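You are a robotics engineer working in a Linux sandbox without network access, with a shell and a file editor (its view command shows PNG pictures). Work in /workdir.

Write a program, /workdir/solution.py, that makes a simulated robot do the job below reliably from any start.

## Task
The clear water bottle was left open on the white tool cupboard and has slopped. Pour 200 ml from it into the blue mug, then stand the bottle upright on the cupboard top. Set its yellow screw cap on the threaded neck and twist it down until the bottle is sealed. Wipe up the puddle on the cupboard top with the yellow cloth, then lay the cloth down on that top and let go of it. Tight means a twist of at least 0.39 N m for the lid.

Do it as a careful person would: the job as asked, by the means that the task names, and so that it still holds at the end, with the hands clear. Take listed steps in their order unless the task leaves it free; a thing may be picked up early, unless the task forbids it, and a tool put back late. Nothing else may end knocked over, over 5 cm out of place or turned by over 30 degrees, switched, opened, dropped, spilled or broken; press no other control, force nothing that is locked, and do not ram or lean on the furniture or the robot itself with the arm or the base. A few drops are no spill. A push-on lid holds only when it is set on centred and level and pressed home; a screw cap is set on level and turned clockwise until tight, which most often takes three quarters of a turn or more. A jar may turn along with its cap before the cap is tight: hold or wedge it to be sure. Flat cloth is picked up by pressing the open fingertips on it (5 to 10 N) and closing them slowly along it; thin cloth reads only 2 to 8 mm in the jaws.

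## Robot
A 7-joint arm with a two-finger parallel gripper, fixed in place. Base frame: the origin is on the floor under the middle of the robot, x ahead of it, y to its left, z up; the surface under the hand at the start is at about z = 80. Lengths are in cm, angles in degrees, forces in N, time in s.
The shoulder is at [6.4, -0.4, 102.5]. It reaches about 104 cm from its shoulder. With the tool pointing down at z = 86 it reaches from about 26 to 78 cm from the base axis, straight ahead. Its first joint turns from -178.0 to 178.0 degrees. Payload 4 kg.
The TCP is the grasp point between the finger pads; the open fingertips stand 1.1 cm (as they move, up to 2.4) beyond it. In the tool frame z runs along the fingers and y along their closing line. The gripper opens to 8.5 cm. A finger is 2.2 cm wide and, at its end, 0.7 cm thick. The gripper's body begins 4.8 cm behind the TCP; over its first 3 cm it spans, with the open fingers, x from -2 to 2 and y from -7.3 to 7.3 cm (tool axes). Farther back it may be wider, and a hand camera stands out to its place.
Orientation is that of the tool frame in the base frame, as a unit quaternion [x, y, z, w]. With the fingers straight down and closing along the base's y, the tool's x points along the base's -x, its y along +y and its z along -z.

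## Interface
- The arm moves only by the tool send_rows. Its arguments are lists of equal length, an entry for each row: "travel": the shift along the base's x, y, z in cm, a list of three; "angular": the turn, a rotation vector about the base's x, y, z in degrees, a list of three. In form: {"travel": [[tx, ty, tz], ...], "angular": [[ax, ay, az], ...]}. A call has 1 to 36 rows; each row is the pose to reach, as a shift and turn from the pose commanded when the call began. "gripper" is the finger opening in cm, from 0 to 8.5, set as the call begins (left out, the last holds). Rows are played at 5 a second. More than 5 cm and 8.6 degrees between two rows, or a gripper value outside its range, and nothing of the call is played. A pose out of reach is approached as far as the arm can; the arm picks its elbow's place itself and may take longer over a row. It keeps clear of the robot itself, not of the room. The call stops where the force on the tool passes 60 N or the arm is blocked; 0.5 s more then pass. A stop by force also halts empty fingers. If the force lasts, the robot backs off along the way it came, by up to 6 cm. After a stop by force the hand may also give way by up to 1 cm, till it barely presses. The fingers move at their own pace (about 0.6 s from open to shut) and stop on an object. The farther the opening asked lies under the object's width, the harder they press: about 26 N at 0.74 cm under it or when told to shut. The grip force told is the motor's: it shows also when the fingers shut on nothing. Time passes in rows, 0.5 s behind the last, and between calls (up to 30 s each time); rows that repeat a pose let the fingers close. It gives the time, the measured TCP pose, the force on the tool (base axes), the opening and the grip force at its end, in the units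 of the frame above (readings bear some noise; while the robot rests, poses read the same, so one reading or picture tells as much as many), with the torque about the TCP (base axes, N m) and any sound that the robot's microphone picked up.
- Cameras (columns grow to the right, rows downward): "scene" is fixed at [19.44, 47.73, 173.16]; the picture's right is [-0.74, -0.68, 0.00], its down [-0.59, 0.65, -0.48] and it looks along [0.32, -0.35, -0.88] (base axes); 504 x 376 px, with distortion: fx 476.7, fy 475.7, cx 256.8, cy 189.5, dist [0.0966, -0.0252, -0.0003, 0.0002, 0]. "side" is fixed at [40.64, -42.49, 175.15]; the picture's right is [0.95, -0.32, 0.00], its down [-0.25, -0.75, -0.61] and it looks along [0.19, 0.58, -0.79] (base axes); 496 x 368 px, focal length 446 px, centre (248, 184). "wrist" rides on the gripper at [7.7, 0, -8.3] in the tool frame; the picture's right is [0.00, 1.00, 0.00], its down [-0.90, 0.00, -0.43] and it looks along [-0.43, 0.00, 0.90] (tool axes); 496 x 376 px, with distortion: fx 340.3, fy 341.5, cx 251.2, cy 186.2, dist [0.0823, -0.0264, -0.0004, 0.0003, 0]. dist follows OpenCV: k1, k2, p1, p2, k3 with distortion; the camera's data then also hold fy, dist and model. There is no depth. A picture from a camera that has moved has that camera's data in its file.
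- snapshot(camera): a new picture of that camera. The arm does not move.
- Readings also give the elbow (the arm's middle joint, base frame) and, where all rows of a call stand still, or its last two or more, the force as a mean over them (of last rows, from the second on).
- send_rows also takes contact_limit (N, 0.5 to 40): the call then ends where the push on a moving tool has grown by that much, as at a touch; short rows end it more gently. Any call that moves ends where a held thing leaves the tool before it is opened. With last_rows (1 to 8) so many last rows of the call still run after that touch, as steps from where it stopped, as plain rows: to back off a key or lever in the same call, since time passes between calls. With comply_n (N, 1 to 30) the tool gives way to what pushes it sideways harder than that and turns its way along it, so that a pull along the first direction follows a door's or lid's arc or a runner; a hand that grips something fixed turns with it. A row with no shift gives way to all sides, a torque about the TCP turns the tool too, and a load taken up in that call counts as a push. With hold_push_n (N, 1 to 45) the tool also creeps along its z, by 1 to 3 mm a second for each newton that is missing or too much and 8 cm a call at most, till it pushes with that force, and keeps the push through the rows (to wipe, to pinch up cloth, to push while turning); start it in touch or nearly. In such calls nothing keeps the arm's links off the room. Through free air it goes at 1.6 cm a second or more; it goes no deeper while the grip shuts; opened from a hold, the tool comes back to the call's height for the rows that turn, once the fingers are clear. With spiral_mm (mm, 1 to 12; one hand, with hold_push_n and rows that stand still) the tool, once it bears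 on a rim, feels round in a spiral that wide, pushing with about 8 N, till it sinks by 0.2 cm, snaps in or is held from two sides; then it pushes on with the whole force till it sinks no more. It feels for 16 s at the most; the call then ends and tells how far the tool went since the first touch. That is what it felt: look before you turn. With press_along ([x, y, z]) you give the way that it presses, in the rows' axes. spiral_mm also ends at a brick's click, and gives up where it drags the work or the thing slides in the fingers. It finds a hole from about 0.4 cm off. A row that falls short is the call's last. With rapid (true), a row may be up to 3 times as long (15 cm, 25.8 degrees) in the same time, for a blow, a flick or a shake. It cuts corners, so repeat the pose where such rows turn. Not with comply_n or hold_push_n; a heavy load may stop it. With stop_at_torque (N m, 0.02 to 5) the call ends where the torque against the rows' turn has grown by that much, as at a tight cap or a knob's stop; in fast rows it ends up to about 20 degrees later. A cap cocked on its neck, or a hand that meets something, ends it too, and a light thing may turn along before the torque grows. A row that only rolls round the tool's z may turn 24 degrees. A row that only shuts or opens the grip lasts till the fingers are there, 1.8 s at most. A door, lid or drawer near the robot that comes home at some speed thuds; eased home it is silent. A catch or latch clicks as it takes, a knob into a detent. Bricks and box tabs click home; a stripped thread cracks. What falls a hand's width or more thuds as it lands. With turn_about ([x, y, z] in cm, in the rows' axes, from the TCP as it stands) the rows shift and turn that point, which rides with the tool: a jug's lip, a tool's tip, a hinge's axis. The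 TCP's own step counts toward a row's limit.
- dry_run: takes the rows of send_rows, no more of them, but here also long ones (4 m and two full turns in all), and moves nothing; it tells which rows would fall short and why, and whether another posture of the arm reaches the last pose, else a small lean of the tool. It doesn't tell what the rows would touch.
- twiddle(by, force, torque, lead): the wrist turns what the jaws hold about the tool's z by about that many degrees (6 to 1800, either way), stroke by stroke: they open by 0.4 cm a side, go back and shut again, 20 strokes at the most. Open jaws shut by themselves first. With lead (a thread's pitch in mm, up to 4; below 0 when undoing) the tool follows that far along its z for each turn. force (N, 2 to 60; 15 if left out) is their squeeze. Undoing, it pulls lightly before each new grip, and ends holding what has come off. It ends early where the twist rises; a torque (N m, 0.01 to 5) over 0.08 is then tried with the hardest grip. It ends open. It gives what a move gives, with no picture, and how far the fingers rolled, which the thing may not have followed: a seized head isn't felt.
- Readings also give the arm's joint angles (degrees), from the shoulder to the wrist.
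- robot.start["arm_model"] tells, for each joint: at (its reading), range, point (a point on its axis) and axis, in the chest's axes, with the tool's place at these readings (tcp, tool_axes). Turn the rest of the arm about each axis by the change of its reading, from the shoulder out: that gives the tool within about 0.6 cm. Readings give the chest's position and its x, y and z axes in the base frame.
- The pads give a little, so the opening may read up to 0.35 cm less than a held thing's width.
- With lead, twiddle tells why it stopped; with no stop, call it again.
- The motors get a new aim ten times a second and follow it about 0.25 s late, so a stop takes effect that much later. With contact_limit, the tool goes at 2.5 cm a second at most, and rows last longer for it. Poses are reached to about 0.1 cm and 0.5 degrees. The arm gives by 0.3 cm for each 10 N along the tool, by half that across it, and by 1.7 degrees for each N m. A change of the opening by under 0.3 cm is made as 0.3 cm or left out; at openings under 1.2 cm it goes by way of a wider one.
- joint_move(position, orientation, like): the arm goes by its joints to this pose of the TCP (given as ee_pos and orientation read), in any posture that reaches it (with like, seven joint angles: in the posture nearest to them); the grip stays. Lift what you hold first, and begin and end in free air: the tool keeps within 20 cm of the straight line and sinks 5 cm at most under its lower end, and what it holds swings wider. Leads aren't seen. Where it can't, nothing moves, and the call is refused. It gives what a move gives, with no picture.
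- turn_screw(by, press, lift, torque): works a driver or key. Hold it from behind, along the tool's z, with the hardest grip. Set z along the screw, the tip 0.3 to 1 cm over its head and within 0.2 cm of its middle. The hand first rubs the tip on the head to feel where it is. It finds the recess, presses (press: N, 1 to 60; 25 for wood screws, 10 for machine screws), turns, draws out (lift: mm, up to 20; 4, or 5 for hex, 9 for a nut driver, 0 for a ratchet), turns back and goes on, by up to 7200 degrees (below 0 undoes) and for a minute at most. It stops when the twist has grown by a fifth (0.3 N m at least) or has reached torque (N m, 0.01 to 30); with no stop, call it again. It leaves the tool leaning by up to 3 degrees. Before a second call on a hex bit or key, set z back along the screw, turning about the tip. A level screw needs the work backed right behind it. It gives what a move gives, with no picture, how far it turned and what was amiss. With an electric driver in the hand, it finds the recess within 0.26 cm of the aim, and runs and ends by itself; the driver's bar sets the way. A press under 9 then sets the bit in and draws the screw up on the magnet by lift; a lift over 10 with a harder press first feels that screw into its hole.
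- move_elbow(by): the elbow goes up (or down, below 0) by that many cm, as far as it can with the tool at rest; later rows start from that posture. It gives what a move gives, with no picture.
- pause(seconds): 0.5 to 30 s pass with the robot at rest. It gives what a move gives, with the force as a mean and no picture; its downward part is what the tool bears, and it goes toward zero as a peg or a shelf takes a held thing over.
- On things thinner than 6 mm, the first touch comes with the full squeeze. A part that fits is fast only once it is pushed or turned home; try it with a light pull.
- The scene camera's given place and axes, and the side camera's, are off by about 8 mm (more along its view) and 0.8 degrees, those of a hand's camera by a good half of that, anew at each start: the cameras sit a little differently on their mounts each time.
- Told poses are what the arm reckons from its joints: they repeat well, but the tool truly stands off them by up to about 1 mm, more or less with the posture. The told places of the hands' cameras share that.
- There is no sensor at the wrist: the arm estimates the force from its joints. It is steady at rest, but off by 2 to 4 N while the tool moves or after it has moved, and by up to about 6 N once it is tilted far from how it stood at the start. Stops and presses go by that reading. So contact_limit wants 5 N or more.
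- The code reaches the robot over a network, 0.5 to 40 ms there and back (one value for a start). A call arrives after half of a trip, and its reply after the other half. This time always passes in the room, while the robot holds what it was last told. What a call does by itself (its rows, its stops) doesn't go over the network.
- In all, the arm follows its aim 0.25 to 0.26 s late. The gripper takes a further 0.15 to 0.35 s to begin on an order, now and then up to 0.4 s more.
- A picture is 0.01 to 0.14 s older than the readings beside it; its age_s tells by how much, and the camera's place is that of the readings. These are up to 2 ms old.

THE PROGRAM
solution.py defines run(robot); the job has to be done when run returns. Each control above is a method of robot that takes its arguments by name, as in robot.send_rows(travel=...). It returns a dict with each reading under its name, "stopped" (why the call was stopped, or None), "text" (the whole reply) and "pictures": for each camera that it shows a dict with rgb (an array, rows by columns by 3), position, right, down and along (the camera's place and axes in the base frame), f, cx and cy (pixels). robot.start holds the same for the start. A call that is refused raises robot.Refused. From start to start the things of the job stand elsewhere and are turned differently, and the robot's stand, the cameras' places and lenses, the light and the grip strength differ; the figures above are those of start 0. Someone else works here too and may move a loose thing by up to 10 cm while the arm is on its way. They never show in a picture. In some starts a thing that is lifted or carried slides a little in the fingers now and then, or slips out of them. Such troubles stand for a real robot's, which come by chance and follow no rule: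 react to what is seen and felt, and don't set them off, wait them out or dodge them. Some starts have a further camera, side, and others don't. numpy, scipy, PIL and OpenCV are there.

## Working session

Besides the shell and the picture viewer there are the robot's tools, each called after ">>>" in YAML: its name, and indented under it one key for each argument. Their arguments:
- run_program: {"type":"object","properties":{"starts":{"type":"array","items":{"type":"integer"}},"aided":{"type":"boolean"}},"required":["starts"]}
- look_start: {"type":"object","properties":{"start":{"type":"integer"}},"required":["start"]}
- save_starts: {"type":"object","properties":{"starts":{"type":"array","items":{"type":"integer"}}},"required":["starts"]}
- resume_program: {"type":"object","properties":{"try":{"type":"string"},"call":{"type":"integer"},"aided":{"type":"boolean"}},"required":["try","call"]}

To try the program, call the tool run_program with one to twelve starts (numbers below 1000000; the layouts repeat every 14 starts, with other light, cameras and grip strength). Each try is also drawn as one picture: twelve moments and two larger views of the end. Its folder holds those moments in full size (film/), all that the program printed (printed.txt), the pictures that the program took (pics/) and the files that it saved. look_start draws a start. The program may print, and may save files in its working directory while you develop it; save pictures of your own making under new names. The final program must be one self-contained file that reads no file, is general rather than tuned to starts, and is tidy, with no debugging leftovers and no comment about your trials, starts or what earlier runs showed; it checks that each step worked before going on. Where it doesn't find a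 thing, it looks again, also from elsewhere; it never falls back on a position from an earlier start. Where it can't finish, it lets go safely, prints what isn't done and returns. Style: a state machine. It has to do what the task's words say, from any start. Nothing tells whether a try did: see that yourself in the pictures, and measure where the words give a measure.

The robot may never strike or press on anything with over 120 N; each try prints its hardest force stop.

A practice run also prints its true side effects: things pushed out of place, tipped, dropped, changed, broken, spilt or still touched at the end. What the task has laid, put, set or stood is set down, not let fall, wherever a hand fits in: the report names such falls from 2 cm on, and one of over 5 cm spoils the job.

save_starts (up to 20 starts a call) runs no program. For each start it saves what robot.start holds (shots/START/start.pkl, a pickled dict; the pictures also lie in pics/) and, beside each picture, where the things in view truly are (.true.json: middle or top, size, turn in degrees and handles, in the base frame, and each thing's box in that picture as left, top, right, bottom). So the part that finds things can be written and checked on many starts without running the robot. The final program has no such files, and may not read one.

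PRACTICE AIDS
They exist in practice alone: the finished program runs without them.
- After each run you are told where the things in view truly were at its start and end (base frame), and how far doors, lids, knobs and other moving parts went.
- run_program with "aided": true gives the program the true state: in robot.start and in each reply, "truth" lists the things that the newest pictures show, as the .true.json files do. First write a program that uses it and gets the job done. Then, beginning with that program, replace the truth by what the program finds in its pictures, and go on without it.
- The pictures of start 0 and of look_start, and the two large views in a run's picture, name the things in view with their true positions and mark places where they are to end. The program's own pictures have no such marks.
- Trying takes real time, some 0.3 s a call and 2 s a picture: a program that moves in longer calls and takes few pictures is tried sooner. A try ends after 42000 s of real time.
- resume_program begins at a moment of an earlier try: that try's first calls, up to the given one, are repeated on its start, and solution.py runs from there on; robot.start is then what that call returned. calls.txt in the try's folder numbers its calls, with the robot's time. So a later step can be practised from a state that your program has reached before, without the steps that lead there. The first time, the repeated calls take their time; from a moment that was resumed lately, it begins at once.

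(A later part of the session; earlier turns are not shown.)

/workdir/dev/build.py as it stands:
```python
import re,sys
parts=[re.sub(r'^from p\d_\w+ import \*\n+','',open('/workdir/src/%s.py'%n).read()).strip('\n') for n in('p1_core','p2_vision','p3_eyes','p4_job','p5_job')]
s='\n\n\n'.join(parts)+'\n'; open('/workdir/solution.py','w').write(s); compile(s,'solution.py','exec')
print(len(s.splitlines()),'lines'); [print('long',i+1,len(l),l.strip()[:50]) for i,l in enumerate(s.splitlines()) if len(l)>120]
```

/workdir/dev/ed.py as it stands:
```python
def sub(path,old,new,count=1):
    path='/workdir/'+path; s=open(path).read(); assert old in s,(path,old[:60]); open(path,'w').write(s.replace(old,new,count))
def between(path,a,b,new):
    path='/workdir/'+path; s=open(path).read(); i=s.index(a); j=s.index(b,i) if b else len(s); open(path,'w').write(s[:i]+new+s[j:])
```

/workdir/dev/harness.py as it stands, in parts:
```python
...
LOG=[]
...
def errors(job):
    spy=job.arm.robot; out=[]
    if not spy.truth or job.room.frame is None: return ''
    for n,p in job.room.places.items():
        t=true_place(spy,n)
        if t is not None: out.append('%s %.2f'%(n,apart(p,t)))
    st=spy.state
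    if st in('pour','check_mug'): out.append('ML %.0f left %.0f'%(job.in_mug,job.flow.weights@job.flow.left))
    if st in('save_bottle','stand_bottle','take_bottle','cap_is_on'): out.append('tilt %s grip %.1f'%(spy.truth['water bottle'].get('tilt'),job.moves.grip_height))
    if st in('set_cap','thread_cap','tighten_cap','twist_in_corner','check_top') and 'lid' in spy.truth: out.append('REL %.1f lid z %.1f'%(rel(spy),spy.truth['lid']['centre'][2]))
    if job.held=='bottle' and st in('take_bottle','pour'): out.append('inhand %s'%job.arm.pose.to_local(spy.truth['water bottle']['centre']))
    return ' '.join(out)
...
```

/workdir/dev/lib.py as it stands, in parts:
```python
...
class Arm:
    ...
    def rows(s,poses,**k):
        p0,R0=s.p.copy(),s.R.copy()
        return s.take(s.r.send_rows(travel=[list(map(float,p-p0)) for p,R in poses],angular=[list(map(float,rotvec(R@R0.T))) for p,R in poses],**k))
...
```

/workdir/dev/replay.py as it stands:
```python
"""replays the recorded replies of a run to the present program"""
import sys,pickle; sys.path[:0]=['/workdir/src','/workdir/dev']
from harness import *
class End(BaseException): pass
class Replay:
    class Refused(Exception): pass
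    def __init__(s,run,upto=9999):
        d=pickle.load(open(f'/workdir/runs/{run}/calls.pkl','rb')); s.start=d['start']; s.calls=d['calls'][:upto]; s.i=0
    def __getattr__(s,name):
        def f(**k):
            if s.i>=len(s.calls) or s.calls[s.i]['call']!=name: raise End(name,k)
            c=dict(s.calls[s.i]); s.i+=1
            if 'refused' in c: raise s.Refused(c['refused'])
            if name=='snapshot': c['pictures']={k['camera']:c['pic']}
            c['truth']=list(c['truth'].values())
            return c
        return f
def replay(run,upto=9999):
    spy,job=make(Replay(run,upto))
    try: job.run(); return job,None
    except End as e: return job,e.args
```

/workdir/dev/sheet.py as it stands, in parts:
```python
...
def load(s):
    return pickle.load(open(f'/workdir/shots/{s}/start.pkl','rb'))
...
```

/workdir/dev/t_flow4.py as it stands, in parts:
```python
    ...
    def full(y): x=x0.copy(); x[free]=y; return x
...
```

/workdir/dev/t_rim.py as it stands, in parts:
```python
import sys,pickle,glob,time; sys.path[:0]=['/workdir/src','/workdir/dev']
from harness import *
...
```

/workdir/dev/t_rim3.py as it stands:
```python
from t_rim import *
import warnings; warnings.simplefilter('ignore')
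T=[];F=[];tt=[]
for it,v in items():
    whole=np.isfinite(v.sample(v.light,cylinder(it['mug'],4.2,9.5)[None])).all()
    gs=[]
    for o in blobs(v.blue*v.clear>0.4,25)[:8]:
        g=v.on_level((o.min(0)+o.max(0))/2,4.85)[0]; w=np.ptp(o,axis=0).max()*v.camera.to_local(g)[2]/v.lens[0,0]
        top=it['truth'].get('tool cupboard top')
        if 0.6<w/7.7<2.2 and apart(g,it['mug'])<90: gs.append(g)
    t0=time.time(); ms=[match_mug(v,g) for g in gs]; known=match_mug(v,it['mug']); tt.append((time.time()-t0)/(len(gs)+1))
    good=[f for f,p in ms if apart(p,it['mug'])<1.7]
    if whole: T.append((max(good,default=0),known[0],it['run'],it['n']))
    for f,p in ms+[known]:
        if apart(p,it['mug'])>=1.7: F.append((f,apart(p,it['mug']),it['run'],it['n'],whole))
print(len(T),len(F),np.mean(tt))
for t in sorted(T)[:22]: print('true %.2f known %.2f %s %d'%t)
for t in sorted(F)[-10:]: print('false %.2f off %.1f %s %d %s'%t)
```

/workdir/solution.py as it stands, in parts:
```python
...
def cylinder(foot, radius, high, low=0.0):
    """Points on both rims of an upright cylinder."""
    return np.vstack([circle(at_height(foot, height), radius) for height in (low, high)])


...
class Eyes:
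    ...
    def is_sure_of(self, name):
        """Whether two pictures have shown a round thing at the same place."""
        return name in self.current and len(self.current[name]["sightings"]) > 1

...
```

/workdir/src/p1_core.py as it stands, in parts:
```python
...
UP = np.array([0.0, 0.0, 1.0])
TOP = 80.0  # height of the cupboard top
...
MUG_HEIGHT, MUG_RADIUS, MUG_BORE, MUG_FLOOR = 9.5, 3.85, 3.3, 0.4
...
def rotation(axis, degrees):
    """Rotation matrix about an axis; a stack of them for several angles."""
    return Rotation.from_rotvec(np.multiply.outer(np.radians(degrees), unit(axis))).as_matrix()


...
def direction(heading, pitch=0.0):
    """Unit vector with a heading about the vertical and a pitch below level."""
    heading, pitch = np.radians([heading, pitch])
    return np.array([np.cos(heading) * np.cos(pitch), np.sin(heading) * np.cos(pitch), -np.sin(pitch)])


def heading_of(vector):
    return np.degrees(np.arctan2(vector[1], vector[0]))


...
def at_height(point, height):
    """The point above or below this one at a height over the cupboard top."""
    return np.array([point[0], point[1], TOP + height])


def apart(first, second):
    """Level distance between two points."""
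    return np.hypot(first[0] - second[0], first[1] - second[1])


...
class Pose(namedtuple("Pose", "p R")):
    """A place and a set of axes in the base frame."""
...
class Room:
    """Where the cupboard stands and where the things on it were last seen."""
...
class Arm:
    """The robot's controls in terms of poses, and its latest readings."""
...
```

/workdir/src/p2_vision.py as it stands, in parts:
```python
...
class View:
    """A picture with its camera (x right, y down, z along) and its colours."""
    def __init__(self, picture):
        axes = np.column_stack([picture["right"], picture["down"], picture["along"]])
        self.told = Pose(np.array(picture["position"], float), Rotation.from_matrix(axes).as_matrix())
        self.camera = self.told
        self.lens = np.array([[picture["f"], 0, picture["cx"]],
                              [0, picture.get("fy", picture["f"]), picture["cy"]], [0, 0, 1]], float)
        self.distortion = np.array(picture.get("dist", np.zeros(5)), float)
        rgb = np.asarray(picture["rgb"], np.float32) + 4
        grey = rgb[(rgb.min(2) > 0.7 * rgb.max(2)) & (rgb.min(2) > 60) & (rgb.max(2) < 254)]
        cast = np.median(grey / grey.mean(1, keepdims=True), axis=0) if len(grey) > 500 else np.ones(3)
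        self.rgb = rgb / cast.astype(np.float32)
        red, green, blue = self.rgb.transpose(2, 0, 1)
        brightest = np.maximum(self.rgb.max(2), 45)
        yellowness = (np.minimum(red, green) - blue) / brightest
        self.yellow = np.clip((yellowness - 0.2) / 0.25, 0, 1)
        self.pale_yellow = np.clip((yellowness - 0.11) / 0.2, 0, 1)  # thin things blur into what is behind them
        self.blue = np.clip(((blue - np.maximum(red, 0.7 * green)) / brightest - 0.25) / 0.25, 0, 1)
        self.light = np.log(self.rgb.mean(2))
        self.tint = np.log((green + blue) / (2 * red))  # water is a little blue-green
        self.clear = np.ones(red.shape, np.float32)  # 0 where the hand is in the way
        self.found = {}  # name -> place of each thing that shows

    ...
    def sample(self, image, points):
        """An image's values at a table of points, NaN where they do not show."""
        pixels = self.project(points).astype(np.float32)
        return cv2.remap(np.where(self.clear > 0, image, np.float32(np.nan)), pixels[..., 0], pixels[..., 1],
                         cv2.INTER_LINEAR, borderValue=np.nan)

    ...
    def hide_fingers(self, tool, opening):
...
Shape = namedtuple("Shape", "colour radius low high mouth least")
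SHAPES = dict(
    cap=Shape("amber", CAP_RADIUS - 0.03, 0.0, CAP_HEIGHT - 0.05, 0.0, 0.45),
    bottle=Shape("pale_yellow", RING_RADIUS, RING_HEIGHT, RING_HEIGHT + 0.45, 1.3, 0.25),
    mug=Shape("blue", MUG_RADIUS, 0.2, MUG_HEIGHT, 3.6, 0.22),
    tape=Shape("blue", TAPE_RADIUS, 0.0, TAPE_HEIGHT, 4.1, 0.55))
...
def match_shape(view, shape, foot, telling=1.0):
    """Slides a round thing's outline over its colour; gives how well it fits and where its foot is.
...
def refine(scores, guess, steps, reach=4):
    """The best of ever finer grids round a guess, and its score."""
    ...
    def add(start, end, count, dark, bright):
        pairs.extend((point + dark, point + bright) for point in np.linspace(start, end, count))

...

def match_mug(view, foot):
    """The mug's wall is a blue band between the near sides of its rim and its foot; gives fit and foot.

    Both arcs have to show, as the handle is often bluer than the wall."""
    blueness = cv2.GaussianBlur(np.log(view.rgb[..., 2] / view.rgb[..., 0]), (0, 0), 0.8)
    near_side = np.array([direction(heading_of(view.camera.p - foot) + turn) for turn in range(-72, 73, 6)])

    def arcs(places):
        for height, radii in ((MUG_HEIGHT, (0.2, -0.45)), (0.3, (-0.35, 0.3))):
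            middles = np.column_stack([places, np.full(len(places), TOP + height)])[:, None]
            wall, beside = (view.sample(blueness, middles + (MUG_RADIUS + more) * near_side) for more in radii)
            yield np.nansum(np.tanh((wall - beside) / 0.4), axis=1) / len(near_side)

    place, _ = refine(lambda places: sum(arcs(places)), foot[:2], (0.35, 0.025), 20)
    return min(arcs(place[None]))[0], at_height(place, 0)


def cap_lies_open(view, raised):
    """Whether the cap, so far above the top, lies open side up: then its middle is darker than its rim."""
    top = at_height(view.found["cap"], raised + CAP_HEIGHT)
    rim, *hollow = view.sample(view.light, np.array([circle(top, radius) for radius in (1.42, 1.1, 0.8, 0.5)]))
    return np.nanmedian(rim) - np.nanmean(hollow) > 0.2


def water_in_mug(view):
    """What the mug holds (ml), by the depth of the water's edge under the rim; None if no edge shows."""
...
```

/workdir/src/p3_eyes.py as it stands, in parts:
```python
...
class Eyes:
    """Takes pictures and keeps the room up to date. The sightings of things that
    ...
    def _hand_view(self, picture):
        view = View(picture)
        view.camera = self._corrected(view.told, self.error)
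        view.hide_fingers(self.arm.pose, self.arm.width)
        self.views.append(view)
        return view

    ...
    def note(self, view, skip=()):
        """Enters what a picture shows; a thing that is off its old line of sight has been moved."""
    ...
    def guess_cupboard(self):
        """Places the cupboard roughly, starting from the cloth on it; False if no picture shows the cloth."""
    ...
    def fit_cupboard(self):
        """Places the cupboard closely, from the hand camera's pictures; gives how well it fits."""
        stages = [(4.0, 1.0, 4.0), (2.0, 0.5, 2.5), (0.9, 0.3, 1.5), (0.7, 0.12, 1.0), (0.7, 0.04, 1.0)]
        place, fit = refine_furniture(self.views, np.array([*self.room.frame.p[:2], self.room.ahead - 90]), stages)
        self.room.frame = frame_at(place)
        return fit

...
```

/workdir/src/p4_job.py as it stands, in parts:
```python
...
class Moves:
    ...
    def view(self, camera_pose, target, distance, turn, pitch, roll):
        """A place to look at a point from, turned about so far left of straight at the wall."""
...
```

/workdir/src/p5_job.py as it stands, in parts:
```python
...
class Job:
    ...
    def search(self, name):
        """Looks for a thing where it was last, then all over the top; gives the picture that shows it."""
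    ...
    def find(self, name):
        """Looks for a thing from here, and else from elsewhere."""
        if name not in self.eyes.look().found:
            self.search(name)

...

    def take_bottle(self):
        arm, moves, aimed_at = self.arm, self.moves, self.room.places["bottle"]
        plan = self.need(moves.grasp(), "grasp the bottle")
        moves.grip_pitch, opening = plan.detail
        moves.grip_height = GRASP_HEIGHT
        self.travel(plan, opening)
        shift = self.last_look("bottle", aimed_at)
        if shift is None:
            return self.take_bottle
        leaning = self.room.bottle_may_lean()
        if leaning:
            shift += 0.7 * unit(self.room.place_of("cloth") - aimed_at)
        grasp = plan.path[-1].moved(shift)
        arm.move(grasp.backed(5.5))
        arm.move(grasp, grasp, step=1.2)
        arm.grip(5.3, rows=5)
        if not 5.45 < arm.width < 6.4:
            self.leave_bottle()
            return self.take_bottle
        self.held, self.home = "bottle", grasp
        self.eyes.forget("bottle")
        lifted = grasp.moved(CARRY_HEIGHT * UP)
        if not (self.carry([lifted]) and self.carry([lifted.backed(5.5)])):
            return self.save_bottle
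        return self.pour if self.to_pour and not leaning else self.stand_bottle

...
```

View /workdir/view/a.png

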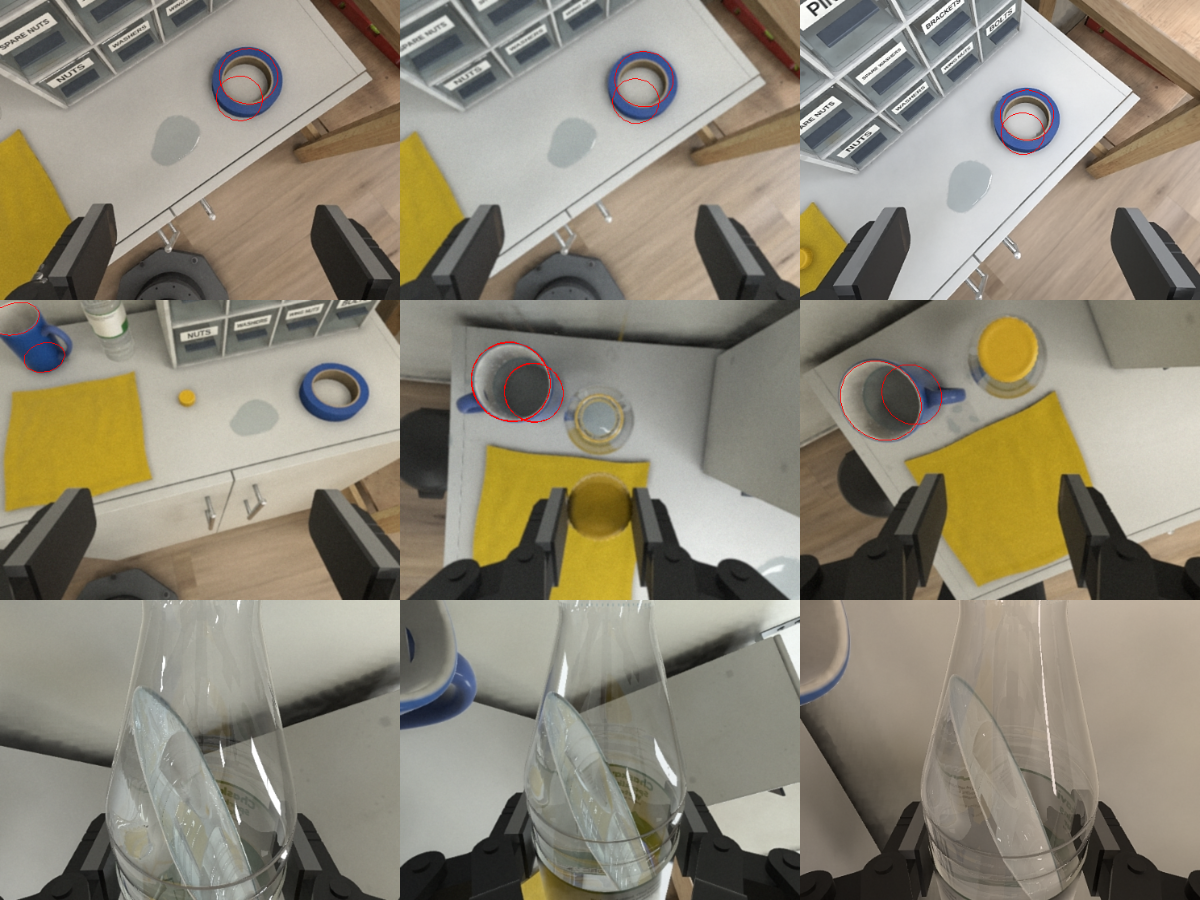

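```bash
cd /workdir && python3 - <<'EOF'
import sys; sys.path.insert(0,'dev'); from ed import *
between('src/p2_vision.py','def match_mug(view, foot):','def cap_lies_open(view, raised):','''def mug_edge(view, places, height, outwards):
    """How clearly the blue wall ends at the mug's rim or foot, in some directions, for each place it may have."""
    middles = np.column_stack([places, np.full(len(places), TOP + height)])[:, None]
    wall, beside = (view.sample(view.blueness, middles + (MUG_RADIUS + more) * outwards)
                    for more in ((0.2, -0.45) if height == MUG_HEIGHT else (-0.35, 0.3)))
    return np.nansum(np.tanh((wall - beside) / 0.4), axis=1) / len(outwards)


def near_side(view, foot):
    """Level directions from a round thing's axis, fanned out towards the camera."""
    return np.array([direction(heading_of(view.camera.p - foot) + turn) for turn in range(-72, 73, 6)])


def match_mug(view, foot):
    """The mug's wall is a blue band between the near sides of its rim and its foot; gives fit and foot.

    Both edges have to show, as the handle is often bluer than the wall. A band that goes all round is the tape."""
    near = near_side(view, foot)

    def edges(places):
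        return [mug_edge(view, places, height, near) for height in (0.3, MUG_HEIGHT)]

    place, _ = refine(lambda places: sum(edges(places)), foot[:2], (0.35, 0.025), 20)
    fit = min(edges([place])) - mug_edge(view, [place], MUG_HEIGHT, -near) ** 2
    return fit[0], at_height(place, 0)


''')
EOF
grep -n "def between" -A8 dev/ed.py; grep -n "def cap_lies_open" src/p2_vision.py; python3 - <<'EOF'
import sys; sys.path.insert(0,'/workdir/dev'); from ed import *
sub('/workdir/src/p2_vision.py','''        self.light = np.log(self.rgb.mean(2))
''','''        self.blueness = cv2.GaussianBlur(np.log(blue / red), (0, 0), 0.8)
        self.light = np.log(self.rgb.mean(2))
''')
EOF
cd dev; (python3 t_rim3.py > /tmp/r3.log 2>&1 &); cat > t_prepour.py <<'EOF'
from t_rim import *
import warnings; warnings.simplefilter('ignore')
for f in sorted(glob.glob('/workdir/runs/*/calls.pkl')):
    run=f.split('/')[-2]
    if run<'037' or run.startswith('076'): continue
    cs=pickle.load(open(f,'rb'))['calls']
    for a,c in zip(cs,cs[1:]):
        if c['state']=='pour' and c['call']=='snapshot' and c['args']['camera']=='scene' and 'mug' in c['truth']:
            t=c['truth']['mug']; p=at_height(np.array(t['centre'],float)-1.9*direction(t['yaw']),0)
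            v=View(a['pic']); e,q,w=a['ee']; tool=Pose(np.array(e),Rotation.from_quat(q).as_matrix()); v.hide_fingers(tool,w)
            def check(p):
                near=near_side(v,p); near=near[np.isfinite(v.sample(v.light,(at_height(p,9.5)+3.85*near)[None]))[0]]
                if not len(near): return 0,0,0
                pl,sc=refine(lambda pl:mug_edge(v,pl,MUG_HEIGHT,near),p[:2],(0.15,),9); return len(near),sc,apart(pl,p)
            bad=[check(p+3.5*direction(h)) for h in range(0,360,45)]
            print(run,a['n'],'tilt %.0f'%np.degrees(np.arcsin(abs(tool.R[2,1]))),'n %d sc %.2f off %.1f'%check(p),'|',' '.join('%d:%.1f'%b[:2] for b in bad))
EOF
python3 t_prepour.py; sleep 30; cat /tmp/r3.log | sed -n '1,8p;24,40p'
```

```text
3:def between(path,a,b,new):
4-    path='/workdir/'+path; s=open(path).read(); i=s.index(a); j=s.index(b,i) if b else len(s); open(path,'w').write(s[:i]+new+s[j:])
272:def cap_lies_open(view, raised):
Traceback (most recent call last):
  File "/workdir/dev/t_rim3.py", line 11, in <module>
    t0=time.time(); ms=[match_mug(v,g) for g in gs]; known=match_mug(v,it['mug']); tt.append((time.time()-t0)/(len(gs)+1))
                        ~~~~~~~~~^^^^^
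  File "/workdir/src/p2_vision.py", line 267, in match_mug
    place, _ = refine(lambda places: sum(edges(places)), foot[:2], (0.35, 0.025), 20)
               ~~~~~~^^^^^^^^^^^^^^^^^^^^^^^^^^^^^^^^^^^^^^^^^^^^^^^^^^^^^^^^^^^^^^^^
  File "/workdir/src/p2_vision.py", line 139, in refineTraceback (most recent call last):
  File "<stdin>", line 2, in <module>
  File "/workdir/dev/ed.py", line 2, in sub
    path='/workdir/'+path; s=open(path).read(); assert old in s,(path,old[:60]); open(path,'w').write(s.replace(old,new,count))
                             ~~~~^^^^^^
FileNotFoundError: [Errno 2] No such file or directory: '/workdir//workdir/src/p2_vision.py'
Traceback (most recent call last):
  File "/workdir/dev/t_prepour.py", line 15, in <module>
    bad=[check(p+3.5*direction(h)) for h in range(0,360,45)]
         ~~~~~^^^^^^^^^^^^^^^^^^^^
  File "/workdir/dev/t_prepour.py", line 14, in check
    pl,sc=refine(lambda pl:mug_edge(v,pl,MUG_HEIGHT,near),p[:2],(0.15,),9); return len(near),sc,apart(pl,p)
          ~~~~~~^^^^^^^^^^^^^^^^^^^^^^^^^^^^^^^^^^^^^^^^^^^^^^^^^^^^^^^^^^
  File "/workdir/src/p2_vision.py", line 139, in refine
    found = scores(guesses)
  File "/workdir/dev/t_prepour.py", line 14, in <lambda>
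    pl,sc=refine(lambda pl:mug_edge(v,pl,MUG_HEIGHT,near),p[:2],(0.15,),9); return len(near),sc,apart(pl,p)
                           ~~~~~~~~^^^^^^^^^^^^^^^^^^^^^^
  File "/workdir/src/p2_vision.py", line 248, in mug_edge
    wall, beside = (view.sample(view.blueness, middles + (MUG_RADIUS + more) * outwards)
    ^^^^^^^^^^^^
  File "/workdir/src/p2_vision.py", line 248, in <genexpr>
    wall, beside = (view.sample(view.blueness, middles + (MUG_RADIUS + more) * outwards)
                                ^^^^^^^^^^^^^
AttributeError: 'View' object has no attribute 'blueness'
```

```bash
cd /workdir; python3 - <<'EOF'
import sys; sys.path.insert(0,'/workdir/dev'); from ed import *
sub('src/p2_vision.py','''        self.light = np.log(self.rgb.mean(2))
''','''        self.blueness = cv2.GaussianBlur(np.log(blue / red), (0, 0), 0.8)
        self.light = np.log(self.rgb.mean(2))
''')
EOF
cd dev; python3 t_rim3.py > /tmp/r3.log 2>&1 & cd /workdir/dev; python3 t_prepour.py; wait; cat /tmp/r3.log | sed -n '1,8p;24,40p'
```

```text
039_start0 27 tilt 65 n 2 sc 0.95 off 0.3 | 7:0.5 0:0.0 0:0.0 0:0.0 0:0.0 0:0.0 0:0.0 8:0.5
039_start2 23 tilt 65 n 0 sc 0.00 off 0.0 | 0:0.0 0:0.0 0:0.0 0:0.0 0:0.0 0:0.0 0:0.0 5:0.1
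039_start3 35 tilt 65 n 2 sc 0.93 off 0.6 | 6:0.2 0:0.0 0:0.0 0:0.0 0:0.0 0:0.0 1:0.0 8:0.2
039_start6 34 tilt 65 n 0 sc 0.00 off 0.0 | 0:0.0 0:0.0 4:0.0 6:0.2 0:0.0 0:0.0 0:0.0 0:0.0
042_start11 37 tilt 64 n 4 sc 0.07 off 1.4 | 0:0.0 0:0.0 7:0.1 10:0.1 9:0.1 0:0.0 0:0.0 0:0.0
042_start11 95 tilt 84 n 7 sc 0.02 off 1.3 | 0:0.0 0:0.0 0:0.0 9:0.1 10:0.1 2:0.2 2:0.1 0:0.0
042_start20 35 tilt 64 n 0 sc 0.00 off 0.0 | 0:0.0 0:0.0 5:0.2 6:0.1 0:0.0 0:0.0 0:0.0 0:0.0
042_start22 24 tilt 64 n 3 sc 0.33 off 0.8 | 8:0.1 9:0.1 5:0.2 0:0.0 0:0.0 0:0.0 0:0.0 0:0.0
042_start22 82 tilt 83 n 6 sc 0.70 off 0.3 | 10:0.1 9:0.1 0:0.0 0:0.0 0:0.0 0:0.0 2:0.1 0:0.0
042_start26 21 tilt 64 n 3 sc 0.55 off 0.8 | 9:0.1 7:0.2 0:0.0 0:0.0 0:0.0 0:0.0 0:0.0 0:0.0
042_start26 62 tilt 81 n 6 sc 0.34 off 0.3 | 11:0.1 4:0.2 0:0.0 0:0.0 0:0.0 0:0.0 0:0.0 8:0.0
042_start31 28 tilt 64 n 3 sc 0.12 off 1.5 | 7:0.2 0:0.0 0:0.0 0:0.0 0:0.0 0:0.0 0:0.0 9:0.1
042_start31 74 tilt 83 n 5 sc 0.04 off 0.5 | 0:0.0 0:0.0 0:0.0 0:0.0 0:0.0 0:0.0 7:0.0 11:0.1
049_start4 28 tilt 64 n 3 sc 0.75 off 0.5 | 8:0.0 9:0.1 5:0.1 0:0.0 0:0.0 0:0.0 1:0.1 0:0.0
049_start4 86 tilt 82 n 6 sc 0.89 off 0.1 | 11:0.1 9:0.1 0:0.0 0:0.0 0:0.0 0:0.0 2:0.1 0:0.0
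049_start4 127 tilt 83 n 6 sc 0.79 off 0.0 | 10:0.1 9:0.1 0:0.0 0:0.0 0:0.0 0:0.0 2:0.0 0:0.0
049_start5 29 tilt 64 n 3 sc 0.58 off 1.4 | 9:0.4 7:0.4 0:0.0 0:0.0 0:0.0 0:0.0 1:0.1 1:0.1
049_start5 74 tilt 82 n 6 sc 0.47 off 0.3 | 11:0.2 0:0.0 0:0.0 0:0.0 0:0.0 0:0.0 3:0.1 8:0.1
049_start5 117 tilt 83 n 6 sc 0.39 off 1.4 | 11:0.2 0:0.0 0:0.0 0:0.0 0:0.0 2:0.9 4:0.1 8:0.1
050_start5 29 tilt 64 n 3 sc 0.58 off 1.4 | 9:0.4 7:0.4 0:0.0 0:0.0 0:0.0 0:0.0 1:0.1 1:0.1
050_start5 74 tilt 82 n 6 sc 0.47 off 0.3 | 11:0.2 0:0.0 0:0.0 0:0.0 0:0.0 0:0.0 3:0.1 8:0.1
050_start5 117 tilt 83 n 6 sc 0.39 off 1.4 | 11:0.2 0:0.0 0:0.0 0:0.0 0:0.0 2:0.9 4:0.1 8:0.1
051_start5 29 tilt 64 n 3 sc 0.58 off 1.4 | 9:0.4 7:0.4 0:0.0 0:0.0 0:0.0 0:0.0 1:0.1 1:0.1
051_start5 74 tilt 82 n 6 sc 0.47 off 0.3 | 11:0.2 0:0.0 0:0.0 0:0.0 0:0.0 0:0.0 3:0.1 8:0.1
051_start5 117 tilt 83 n 6 sc 0.39 off 1.4 | 11:0.2 0:0.0 0:0.0 0:0.0 0:0.0 2:0.9 4:0.1 8:0.1
052_start43 27 tilt 64 n 2 sc 0.73 off 0.9 | 6:0.2 0:0.0 0:0.0 0:0.0 0:0.0 0:0.0 0:0.0 8:0.1
052_start43 78 tilt 84 n 6 sc 0.89 off 0.3 | 11:0.1 0:0.0 0:0.0 0:0.0 0:0.0 0:0.0 3:0.1 7:0.1
052_start44 25 tilt 64 n 0 sc 0.00 off 0.0 | 0:0.0 0:0.0 0:0.0 0:0.0 0:0.0 0:0.0 0:0.0 4:0.2
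052_start44 83 tilt 83 n 6 sc 0.76 off 1.5 | 0:0.0 6:0.7 12:0.3 5:0.0 0:0.0 1:1.0 0:0.0 0:0.0
052_start49 24 tilt 64 n 4 sc 0.46 off 0.2 | 9:0.1 9:0.1 4:0.1 0:0.0 0:0.0 0:0.0 0:0.0 0:0.0
052_start49 68 tilt 82 n 6 sc 0.85 off 0.3 | 12:0.1 8:0.1 0:0.0 0:0.0 0:0.0 1:0.9 0:0.0 2:0.1
052_start50 26 tilt 64 n 0 sc 0.00 off 0.0 | 6:0.0 6:0.1 0:0.0 0:0.0 0:0.0 0:0.0 0:0.0 0:0.0
052_start50 65 tilt 82 n 6 sc 0.95 off 0.6 | 10:0.1 10:0.2 0:0.0 0:0.0 0:0.0 0:0.0 2:0.0 0:0.0
052_start52 26 tilt 64 n 3 sc 0.05 off 1.2 | 6:0.1 0:0.0 0:0.0 0:0.0 0:0.0 0:0.0 7:0.0 9:0.1
052_start52 66 tilt 83 n 6 sc 0.07 off 1.8 | 0:0.0 0:0.0 0:0.0 0:0.0 2:0.0 0:0.0 9:0.1 10:0.1
052_start55 28 tilt 64 n 3 sc 0.05 off 1.4 | 9:0.2 7:0.0 0:0.0 0:0.0 0:0.0 0:0.0 0:0.0 0:0.0
052_start55 77 tilt 84 n 6 sc 0.07 off 1.8 | 11:0.1 4:0.1 0:0.0 0:0.0 0:0.0 1:0.1 0:0.0 6:0.1
052_start55 120 tilt 85 n 6 sc 0.05 off 1.3 | 11:0.1 5:0.1 0:0.0 0:0.0 0:0.0 1:0.1 0:0.0 5:0.1
054_start1034 34 tilt 64 n 3 sc 0.95 off 0.3 | 9:0.1 7:0.2 0:0.0 0:0.0 0:0.0 0:0.0 0:0.0 0:0.0
054_start1034 79 tilt 80 n 5 sc 0.88 off 0.0 | 11:0.1 7:0.2 0:0.0 0:0.0 0:0.0 0:0.0 0:0.0 3:0.1
055_start1034 34 tilt 64 n 3 sc 0.95 off 0.3 | 9:0.1 7:0.2 0:0.0 0:0.0 0:0.0 0:0.0 0:0.0 0:0.0
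055_start1034 79 tilt 80 n 5 sc 0.88 off 0.0 | 11:0.1 7:0.2 0:0.0 0:0.0 0:0.0 0:0.0 0:0.0 3:0.1
056_start1034 34 tilt 64 n 3 sc 0.95 off 0.3 | 9:0.1 7:0.2 0:0.0 0:0.0 0:0.0 0:0.0 0:0.0 0:0.0
056_start1034 79 tilt 80 n 5 sc 0.88 off 0.0 | 11:0.1 7:0.2 0:0.0 0:0.0 0:0.0 0:0.0 0:0.0 3:0.1
057_start1034 34 tilt 64 n 3 sc 0.95 off 0.3 | 9:0.1 7:0.2 0:0.0 0:0.0 0:0.0 0:0.0 0:0.0 0:0.0
057_start1034 79 tilt 80 n 5 sc 0.88 off 0.0 | 11:0.1 7:0.2 0:0.0 0:0.0 0:0.0 0:0.0 0:0.0 3:0.1
062_start2004 26 tilt 67 n 0 sc 0.00 off 0.0 | 0:0.0 0:0.0 0:0.0 0:0.0 0:0.0 0:0.0 4:0.0 5:0.2
062_start2004 82 tilt 86 n 6 sc 0.04 off 0.4 | 0:0.0 2:0.0 11:0.1 7:0.0 1:0.0 1:0.1 0:0.0 0:0.0
071_start2012 26 tilt 67 n 3 sc 0.89 off 0.2 | 6:0.2 0:0.0 0:0.0 0:0.0 0:0.0 0:0.0 7:0.0 9:0.1
071_start2012 68 tilt 85 n 6 sc 0.81 off 0.1 | 0:0.0 0:0.0 0:0.0 0:0.0 2:0.3 0:0.0 9:0.1 10:0.2
073_start0 27 tilt 67 n 3 sc 0.93 off 0.4 | 7:0.5 0:0.0 0:0.0 0:0.0 0:0.0 0:0.0 1:0.0 9:0.4
073_start0 68 tilt 85 n 6 sc 0.90 off 1.1 | 6:0.6 0:0.0 0:0.0 0:0.0 0:0.0 2:0.0 3:0.0 11:0.2
073_start2009 26 tilt 67 n 4 sc 0.94 off 0.3 | 9:0.1 9:0.1 0:0.0 0:0.0 0:0.0 0:0.0 0:0.0 0:0.0
073_start2009 70 tilt 82 n 6 sc 0.86 off 0.5 | 12:0.1 8:0.2 0:0.0 0:0.0 0:0.0 0:0.0 0:0.0 1:0.2
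073_start2012 26 tilt 67 n 3 sc 0.90 off 0.2 | 6:0.2 0:0.0 0:0.0 0:0.0 0:0.0 0:0.0 7:0.0 9:0.1
073_start2012 68 tilt 85 n 6 sc 0.91 off 0.2 | 0:0.0 0:0.0 0:0.0 0:0.0 2:0.4 0:0.0 9:0.1 10:0.2
073_start22 24 tilt 67 n 3 sc 0.60 off 0.1 | 8:0.1 9:0.1 6:0.1 0:0.0 0:0.0 0:0.0 0:0.0 0:0.0
073_start22 75 tilt 86 n 7 sc 0.75 off 0.3 | 10:0.1 9:0.1 0:0.0 0:0.0 0:0.0 0:0.0 2:0.1 0:0.0
073_start4 41 tilt 67 n 4 sc 0.69 off 0.1 | 9:0.0 9:0.1 2:0.4 0:0.0 0:0.0 0:0.0 1:0.2 0:0.0
073_start4 106 tilt 85 n 6 sc 0.56 off 0.6 | 0:0.0 0:0.0 0:0.0 9:0.1 9:0.1 0:0.0 1:0.9 0:0.0
073_start44 25 tilt 67 n 0 sc 0.00 off 0.0 | 0:0.0 0:0.0 0:0.0 0:0.0 0:0.0 0:0.0 0:0.0 4:0.2
073_start44 83 tilt 87 n 7 sc 0.73 off 1.4 | 0:0.0 5:0.8 11:0.4 8:0.0 0:0.0 2:0.1 0:0.0 0:0.0
075_start3010 28 tilt 67 n 0 sc 0.00 off 0.0 | 0:0.0 0:0.0 0:0.0 0:0.0 0:0.0 0:0.0 0:0.0 0:0.0
075_start3014 30 tilt 67 n 6 sc 0.76 off 0.1 | 0:0.0 5:0.1 9:0.1 12:0.1 1:1.0 0:0.0 0:0.0 0:0.0
253 291 0.02176707155998403
true 0.00 known 0.49 052_start49 102
true 0.42 known 0.42 039_start6 138
true 0.42 known 0.41 039_start6 108
true 0.44 known 0.40 075_start3014 8
true 0.46 known 0.47 073_start2009 101
true 0.47 known 0.45 039_start6 76
true 0.47 known 0.55 075_start3010 12
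false 0.14 off 57.9 035_start3 13 False
false 0.20 off 57.0 031_start1 4 False
false 0.21 off 62.0 028_start0 11 False
false 0.22 off 58.0 042_start22 171 False
false 0.30 off 54.7 073_start2009 191 False
false 0.53 off 1.8 028_start6 17 False
false 0.56 off 1.7 028_start6 17 False
false 0.65 off 60.9 056_start1034 166 False
false 0.84 off 1.8 028_start6 11 False
false 0.84 off 1.8 028_start6 11 False
```

```bash
cd /workdir && python3 - <<'EOF'
import sys; sys.path.insert(0,'dev'); from ed import *
between('src/p2_vision.py','def mug_edge(view','def cap_lies_open(view, raised):','''def match_mug(view, foot):
    """The mug's wall is a blue band between the near sides of its rim and its foot; gives fit and foot.

    Both edges have to show, as the handle is often bluer than the wall. A band that goes all round is the tape."""
    near = np.array([direction(heading_of(view.camera.p - foot) + turn) for turn in range(-72, 73, 6)])

    def edges(places):
        for height, beyond in ((MUG_HEIGHT, (0.2, -0.45)), (0.3, (-0.35, 0.3))):
            middles = np.column_stack([places, np.full(len(places), TOP + height)])[:, None]
            wall, beside = (view.sample(view.blueness, middles + (MUG_RADIUS + more) * near) for more in beyond)
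            yield np.nansum(np.tanh((wall - beside) / 0.4), axis=1) / len(near)

    place, _ = refine(lambda places: sum(edges(places)), foot[:2], (0.35, 0.025), 20)
    far_side = at_height(place, MUG_HEIGHT) - np.multiply.outer([3.0, 3.5, 4.0], near)
    all_round = (view.sample(view.blueness, far_side) > 0.4).any(0).mean()
    return min(edges([place]))[0] - all_round ** 2, at_height(place, 0)


''')
sub('src/p2_vision.py','mug=Shape("blue", MUG_RADIUS, 0.2, MUG_HEIGHT, 3.6, 0.22)','mug=Shape("blue", MUG_RADIUS, 0.2, MUG_HEIGHT, 3.6, 0.4)')
EOF
cd dev; python3 t_rim3.py > /tmp/r3.log 2>&1 & cd /workdir/dev; cat > t_surv2.py <<'EOF'
"""feeds the recorded survey pictures of each run to the eyes; prints the errors"""
import sys; src=sys.argv[1]; sys.path[:0]=['/workdir/'+src]
import pickle,glob,types,warnings; warnings.simplefilter('ignore')
from p5_job import *
np.set_printoptions(precision=2,suppress=True,linewidth=220)
seen=set(); rows=[]
for f in sorted(glob.glob('/workdir/runs/*/calls.pkl'))[::-1]:
    run=f.split('/')[-2]
    if run<'037' or run.split('_')[1] in seen: continue
    d=pickle.load(open(f,'rb'))
    cs=[c for c in d['calls'] if c['state']=='survey' and c['call']=='snapshot' and c['args']['camera']=='wrist']
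    if len(cs)<3 or 'mug' not in cs[-1]['truth'] or 'pictures' not in d['start']: continue
    seen.add(run.split('_')[1])
    if run.startswith('076'): cs=cs[:-2]
    robot=types.SimpleNamespace(start=d['start']); arm=Arm(robot); room=Room(); eyes=Eyes(robot,arm,room)
    eyes.guess_cupboard(); hits=''
    for i,c in enumerate(cs):
        p,q,w=c['ee']; arm.pose=Pose(np.array(p),Rotation.from_quat(q).as_matrix()); arm.width=w
        v=eyes._hand_view(c['pic']); eyes.note(v); hits+=str(len(eyes.current['mug']['sightings'])) if 'mug' in v.found else '-'
        if i<3: eyes.fit_cupboard()
    T=cs[-1]['truth']; t=T['mug']; m=np.array(t['centre'],float)-1.9*direction(t['yaw']); e=(room.places['mug']-m)@rotation(UP,t['yaw'])
    rows.append((apart(room.places['mug'],m),e[0],e[1],(room.handle-t['yaw']+180)%360-180,apart(room.places['bottle'],T['water bottle']['centre']),apart(room.places['cap'],T['lid']['centre'])))
    if len(sys.argv)>2: print(run,hits,np.array(rows[-1]))
print(src,len(rows)); print(np.percentile(rows,[0,50,90,100],axis=0))
EOF
python3 t_surv2.py src v; wait; cat /tmp/r3.log | sed -n '1,8p;24,40p'
```

```text
076_start5009 1-2-3 [ 0.08  0.05  0.06 -4.    0.14  0.14]
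076_start5008 1-2--34 [0.09 0.09 0.01 0.   0.02 0.17]
076_start5007 1-234 [ 0.15  0.13 -0.07 -1.    0.04  0.05]
076_start5006 1-2- [0.31 0.3  0.06 0.   0.15 0.18]
076_start5005 1-2- [ 0.13  0.13 -0.04  2.    0.08  0.11]
076_start5004 1-23 [ 0.38  0.21  0.32 -1.    0.43  0.1 ]
076_start5003 1-2-3 [ 0.16  0.02  0.16 -2.    0.11  0.16]
076_start5002 1-234 [ 0.06  0.   -0.06  0.    0.15  0.09]
076_start5001 1-23 [ 0.39  0.37  0.11 -1.    0.18  0.04]
076_start5000 1-2- [0.26 0.2  0.17 1.   0.09 0.05]
075_start3014 1-23 [0.14 0.11 0.09 0.   0.2  0.23]
075_start3010 1-23-4 [ 0.17  0.17 -0.03  3.    0.16  0.23]
073_start44 1-2- [0.15 0.12 0.09 1.   0.15 0.14]
073_start4 1-23 [ 0.08  0.07 -0.03  0.    0.21  0.22]
073_start22 1-2- [ 0.07  0.04 -0.06  0.    0.21  0.21]
073_start2012 1-2- [0.2  0.04 0.19 0.   0.18 0.04]
073_start2009 1-23- [ 0.19  0.17 -0.08  2.    0.15  0.21]
073_start0 1-2- [0.28 0.08 0.27 3.   0.17 0.21]
062_start2004 1-2- [ 0.03 -0.01  0.03  1.    0.03  0.07]
057_start1034 1-2 [0.44 0.28 0.34 4.   0.22 0.28]
052_start55 1-2- [ 0.11  0.04 -0.11  1.    0.17  0.09]
052_start52 1-2 [ 0.11 -0.02 -0.11  0.    0.09  0.26]
052_start50 1-2- [ 0.32  0.26 -0.18  0.    0.05  0.05]
052_start49 1-23 [ 0.19  0.18 -0.05  2.    0.12  0.19]
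052_start43 1-23 [0.34 0.3  0.16 0.   0.21 0.07]
051_start5 1-2-3 [ 0.09  0.07  0.06 -2.    0.04  0.05]
042_start31 1-23 [ 0.37  0.33  0.17 -1.    0.31  0.12]
042_start26 1-2 [ 0.26  0.26 -0.02  4.    0.29  0.13]
042_start20 1-23 [ 0.24  0.22  0.11 -1.    0.13  0.11]
042_start11 1-2- [ 0.31  0.3   0.08 -4.    0.18  0.18]
039_start6 1-2- [ 0.11  0.1   0.05 -1.    0.09  0.02]
039_start3 1-23456 [ 0.3   0.3  -0.01 -1.    0.16  0.05]
039_start2 1-2 [ 0.26 -0.02  0.26  1.    0.39  0.03]
src 33
[[ 0.03 -0.02 -0.18 -4.    0.02  0.02]
 [ 0.19  0.13  0.06  0.    0.15  0.12]
 [ 0.36  0.3   0.25  2.8   0.28  0.23]
 [ 0.44  0.37  0.34  4.    0.43  0.28]]
253 291 0.021967490843608932
true 0.00 known 0.48 052_start49 102
true 0.48 known 0.49 073_start2009 155
true 0.48 known 0.48 073_start2009 101
true 0.49 known 0.49 052_start49 150
true 0.49 known 0.49 039_start6 138
true 0.50 known 0.47 075_start3014 8
true 0.50 known 0.49 039_start6 108
false 0.11 off 5.5 052_start44 51 False
false 0.12 off 61.4 039_start0 177 False
false 0.14 off 57.9 035_start3 13 False
false 0.14 off 58.0 042_start22 171 False
false 0.20 off 57.0 031_start1 4 False
false 0.21 off 62.0 028_start0 11 False
false 0.53 off 1.8 028_start6 17 False
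false 0.56 off 1.7 028_start6 17 False
false 0.84 off 1.8 028_start6 11 False
false 0.84 off 1.8 028_start6 11 False
```

```bash
cd /workdir && python3 - <<'EOF'
import sys; sys.path.insert(0,'dev'); from ed import *
sub('src/p2_vision.py','''    far_side = at_height(place, MUG_HEIGHT) - np.multiply.outer([3.0, 3.5, 4.0], near)
    all_round = (view.sample(view.blueness, far_side) > 0.4).any(0).mean()
    return min(edges([place]))[0] - all_round ** 2, at_height(place, 0)
''','''    far_side = at_height(place, MUG_HEIGHT) - np.multiply.outer([3.0, 3.5, 4.0], near)
    all_round = (view.sample(view.blueness, far_side) > 0.4).any(0).mean()
    whole = np.isfinite(view.sample(view.blueness, cylinder(place, MUG_RADIUS, MUG_HEIGHT)[None])).mean() > 0.93
    return whole * (min(edges([place]))[0] - all_round ** 2), at_height(place, 0)
''')
sub('src/p2_vision.py','MUG_HEIGHT, 3.6, 0.4)','MUG_HEIGHT, 3.6, 0.35)')
sub('src/p5_job.py','''    def take_bottle(self):
''','''    def take_bottle(self):
        if self.to_pour and not self.eyes.is_sure_of("mug"):
            self.search("mug")
            return self.take_bottle
''')
EOF
cd dev; cat > t_rep.py <<'EOF'
from replay import *
import harness
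for run in sys.argv[1:]:
    harness.LOG.clear(); job,end=replay(run); print(run,'END',end and end[0],job.arm.robot.n,'mug tracks',sum(1 for t in job.eyes.tracks if 'votes' in t))
    print('   '+' / '.join(l.split(' #')[0]+' '+l[l.find('mug 0'):][:8]+' '+l[l.find('ML'):] for l in harness.LOG if l.startswith('check_mug')))
EOF
python3 t_rep.py 073_start0 073_start2009 073_start2012 > /tmp/a.log 2>&1 & cd /workdir/dev; python3 t_rep.py 073_start22 073_start4 073_start44 2>&1; wait; cat /tmp/a.log; cd ..; for r in 073_start22 073_start4 073_start44 073_start0 073_start2009 073_start2012; do echo $r $(grep '^check_mug' runs/$r/log.txt | grep -o 'ML [0-9]*'); done; python3 dev/build.py; awk 'length>120' solution.py | wc -l; python3 -m pyflakes solution.py 2>&1 | head -3
```

```text
The mug holds 205 ml.
The cap took a twist of 0.56 N m.
The job is done.
073_start22 END None 259 mug tracks 1
   check_mug mug 0.21 ML 183 left 162 / check_mug mug 0.20 ML 205 left 141
The mug holds 192 ml.
073_start4 END pause 70 mug tracks 1
   check_mug mug 0.05 ML 192 left 183
073_start44 END pause 53 mug tracks 1
   check_mug mug 0.15 ML 174 left 136
073_start0 END snapshot 26 mug tracks 1
   
073_start2009 END pause 14 mug tracks 1
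   
The mug holds 197 ml.
The cap took a twist of 0.70 N m.
The job is done.
073_start2012 END None 227 mug tracks 1
   check_mug mug 0.14 ML 172 left 184 / check_mug mug 0.15 ML 197 left 160
073_start22 ML 182 ML 205
073_start4 ML 189 ML 206
073_start44 ML 169 ML 199
073_start0 ML 169 ML 199
073_start2009 ML 169 ML 203
073_start2012 ML 172 ML 197
2028 lines
0
python3.13: No module named pyflakes
```

```bash
cd /workdir/dev; cat > t_lev.py <<'EOF'
from t_rim import *
import warnings; warnings.simplefilter('ignore')
rows=[]; seen=set()
for f in sorted(glob.glob('/workdir/mugset/*.pkl')):
    its=[i for i in pickle.load(open(f,'rb')) if i['state']=='check_mug']
    if not its or its[0]['run']<'039' or its[0]['run'][:3] in('050','051','055','056','057','071','075'): continue
    grp=[]
    for it in its:
        v=View(it['pic']); p,q,w=it['ee']; v.hide_fingers(Pose(np.array(p),Rotation.from_quat(q).as_matrix()),w); r=[]
        for fit,foot in (match_shape(v,SHAPES['mug'],it['mug']),match_mug(v,it['mug'])):
            v.found['mug']=foot; r.append(water_in_mug(v) or np.nan)
        if grp and it['n']-grp[-1][-1][0]<9: grp[-1].append((it['n'],*r,fit))
        else: grp.append([(it['n'],*r,fit)])
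    for g in grp:
        g=np.array(g); rows.append(g)
        if np.nanmax(np.abs(g[:,1]-g[:,2]))>2.5 or g[:,3].min()<0.6: print(it['run'],'old',g[:,1].round(),'new',g[:,2].round(),'fit',g[:,3])
a=np.vstack(rows); print(len(a),'new-old',np.nanpercentile(a[:,2]-a[:,1],[0,5,50,95,100]))
for k in(1,2): print('disagreement',np.nanpercentile([abs(g[0,k]-g[1,k]) for g in rows if len(g)>1],[50,90,100]))
EOF
python3 t_lev.py; grep 'flow' ../runs/073_start44/log.txt ../runs/073_start4/log.txt
```

```text
049_start4 old [185.  nan] new [185. 189.] fit [0.83 0.55]
049_start4 old [189.  nan] new [189. 194.] fit [0.82 0.53]
049_start4 old [200.  nan] new [200. 204.] fit [0.82 0.53]
052_start49 old [150. 152.] new [151. 152.] fit [0.82 0.54]
052_start49 old [193. 194.] new [192. 194.] fit [0.82 0.54]
052_start55 old [184. 184.] new [184. 184.] fit [0.89 0.52]
052_start55 old [192. 193.] new [192. 193.] fit [0.89 0.51]
052_start55 old [209. 210.] new [209. 209.] fit [0.89 0.53]
073_start2009 old [169. 171.] new [169. 171.] fit [0.83 0.56]
073_start2009 old [203. 204.] new [203. 204.] fit [0.84 0.56]
073_start4 old [190.  nan 189.] new [190. 195. 189.] fit [0.82 0.54 0.67]
073_start4 old [204.  nan] new [204. 210.] fit [0.83 0.54]
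99 new-old [-0.55 -0.42  0.06  0.51  0.72]
disagreement [1.38 2.34 4.59]
disagreement [1.53 4.2  5.52]
../runs/073_start44/log.txt:   flow poured 174 fill 310
../runs/073_start44/log.txt:   flow poured 31 fill 135
../runs/073_start4/log.txt:   flow poured 176 fill 359
../runs/073_start4/log.txt:   flow poured 12 fill 182
```

```bash
cd /workdir && python3 dev/build.py && cp solution.py solution_077.py && cp -r src src_bak9 && python3 -c "import solution"
```

```text
2028 lines
```

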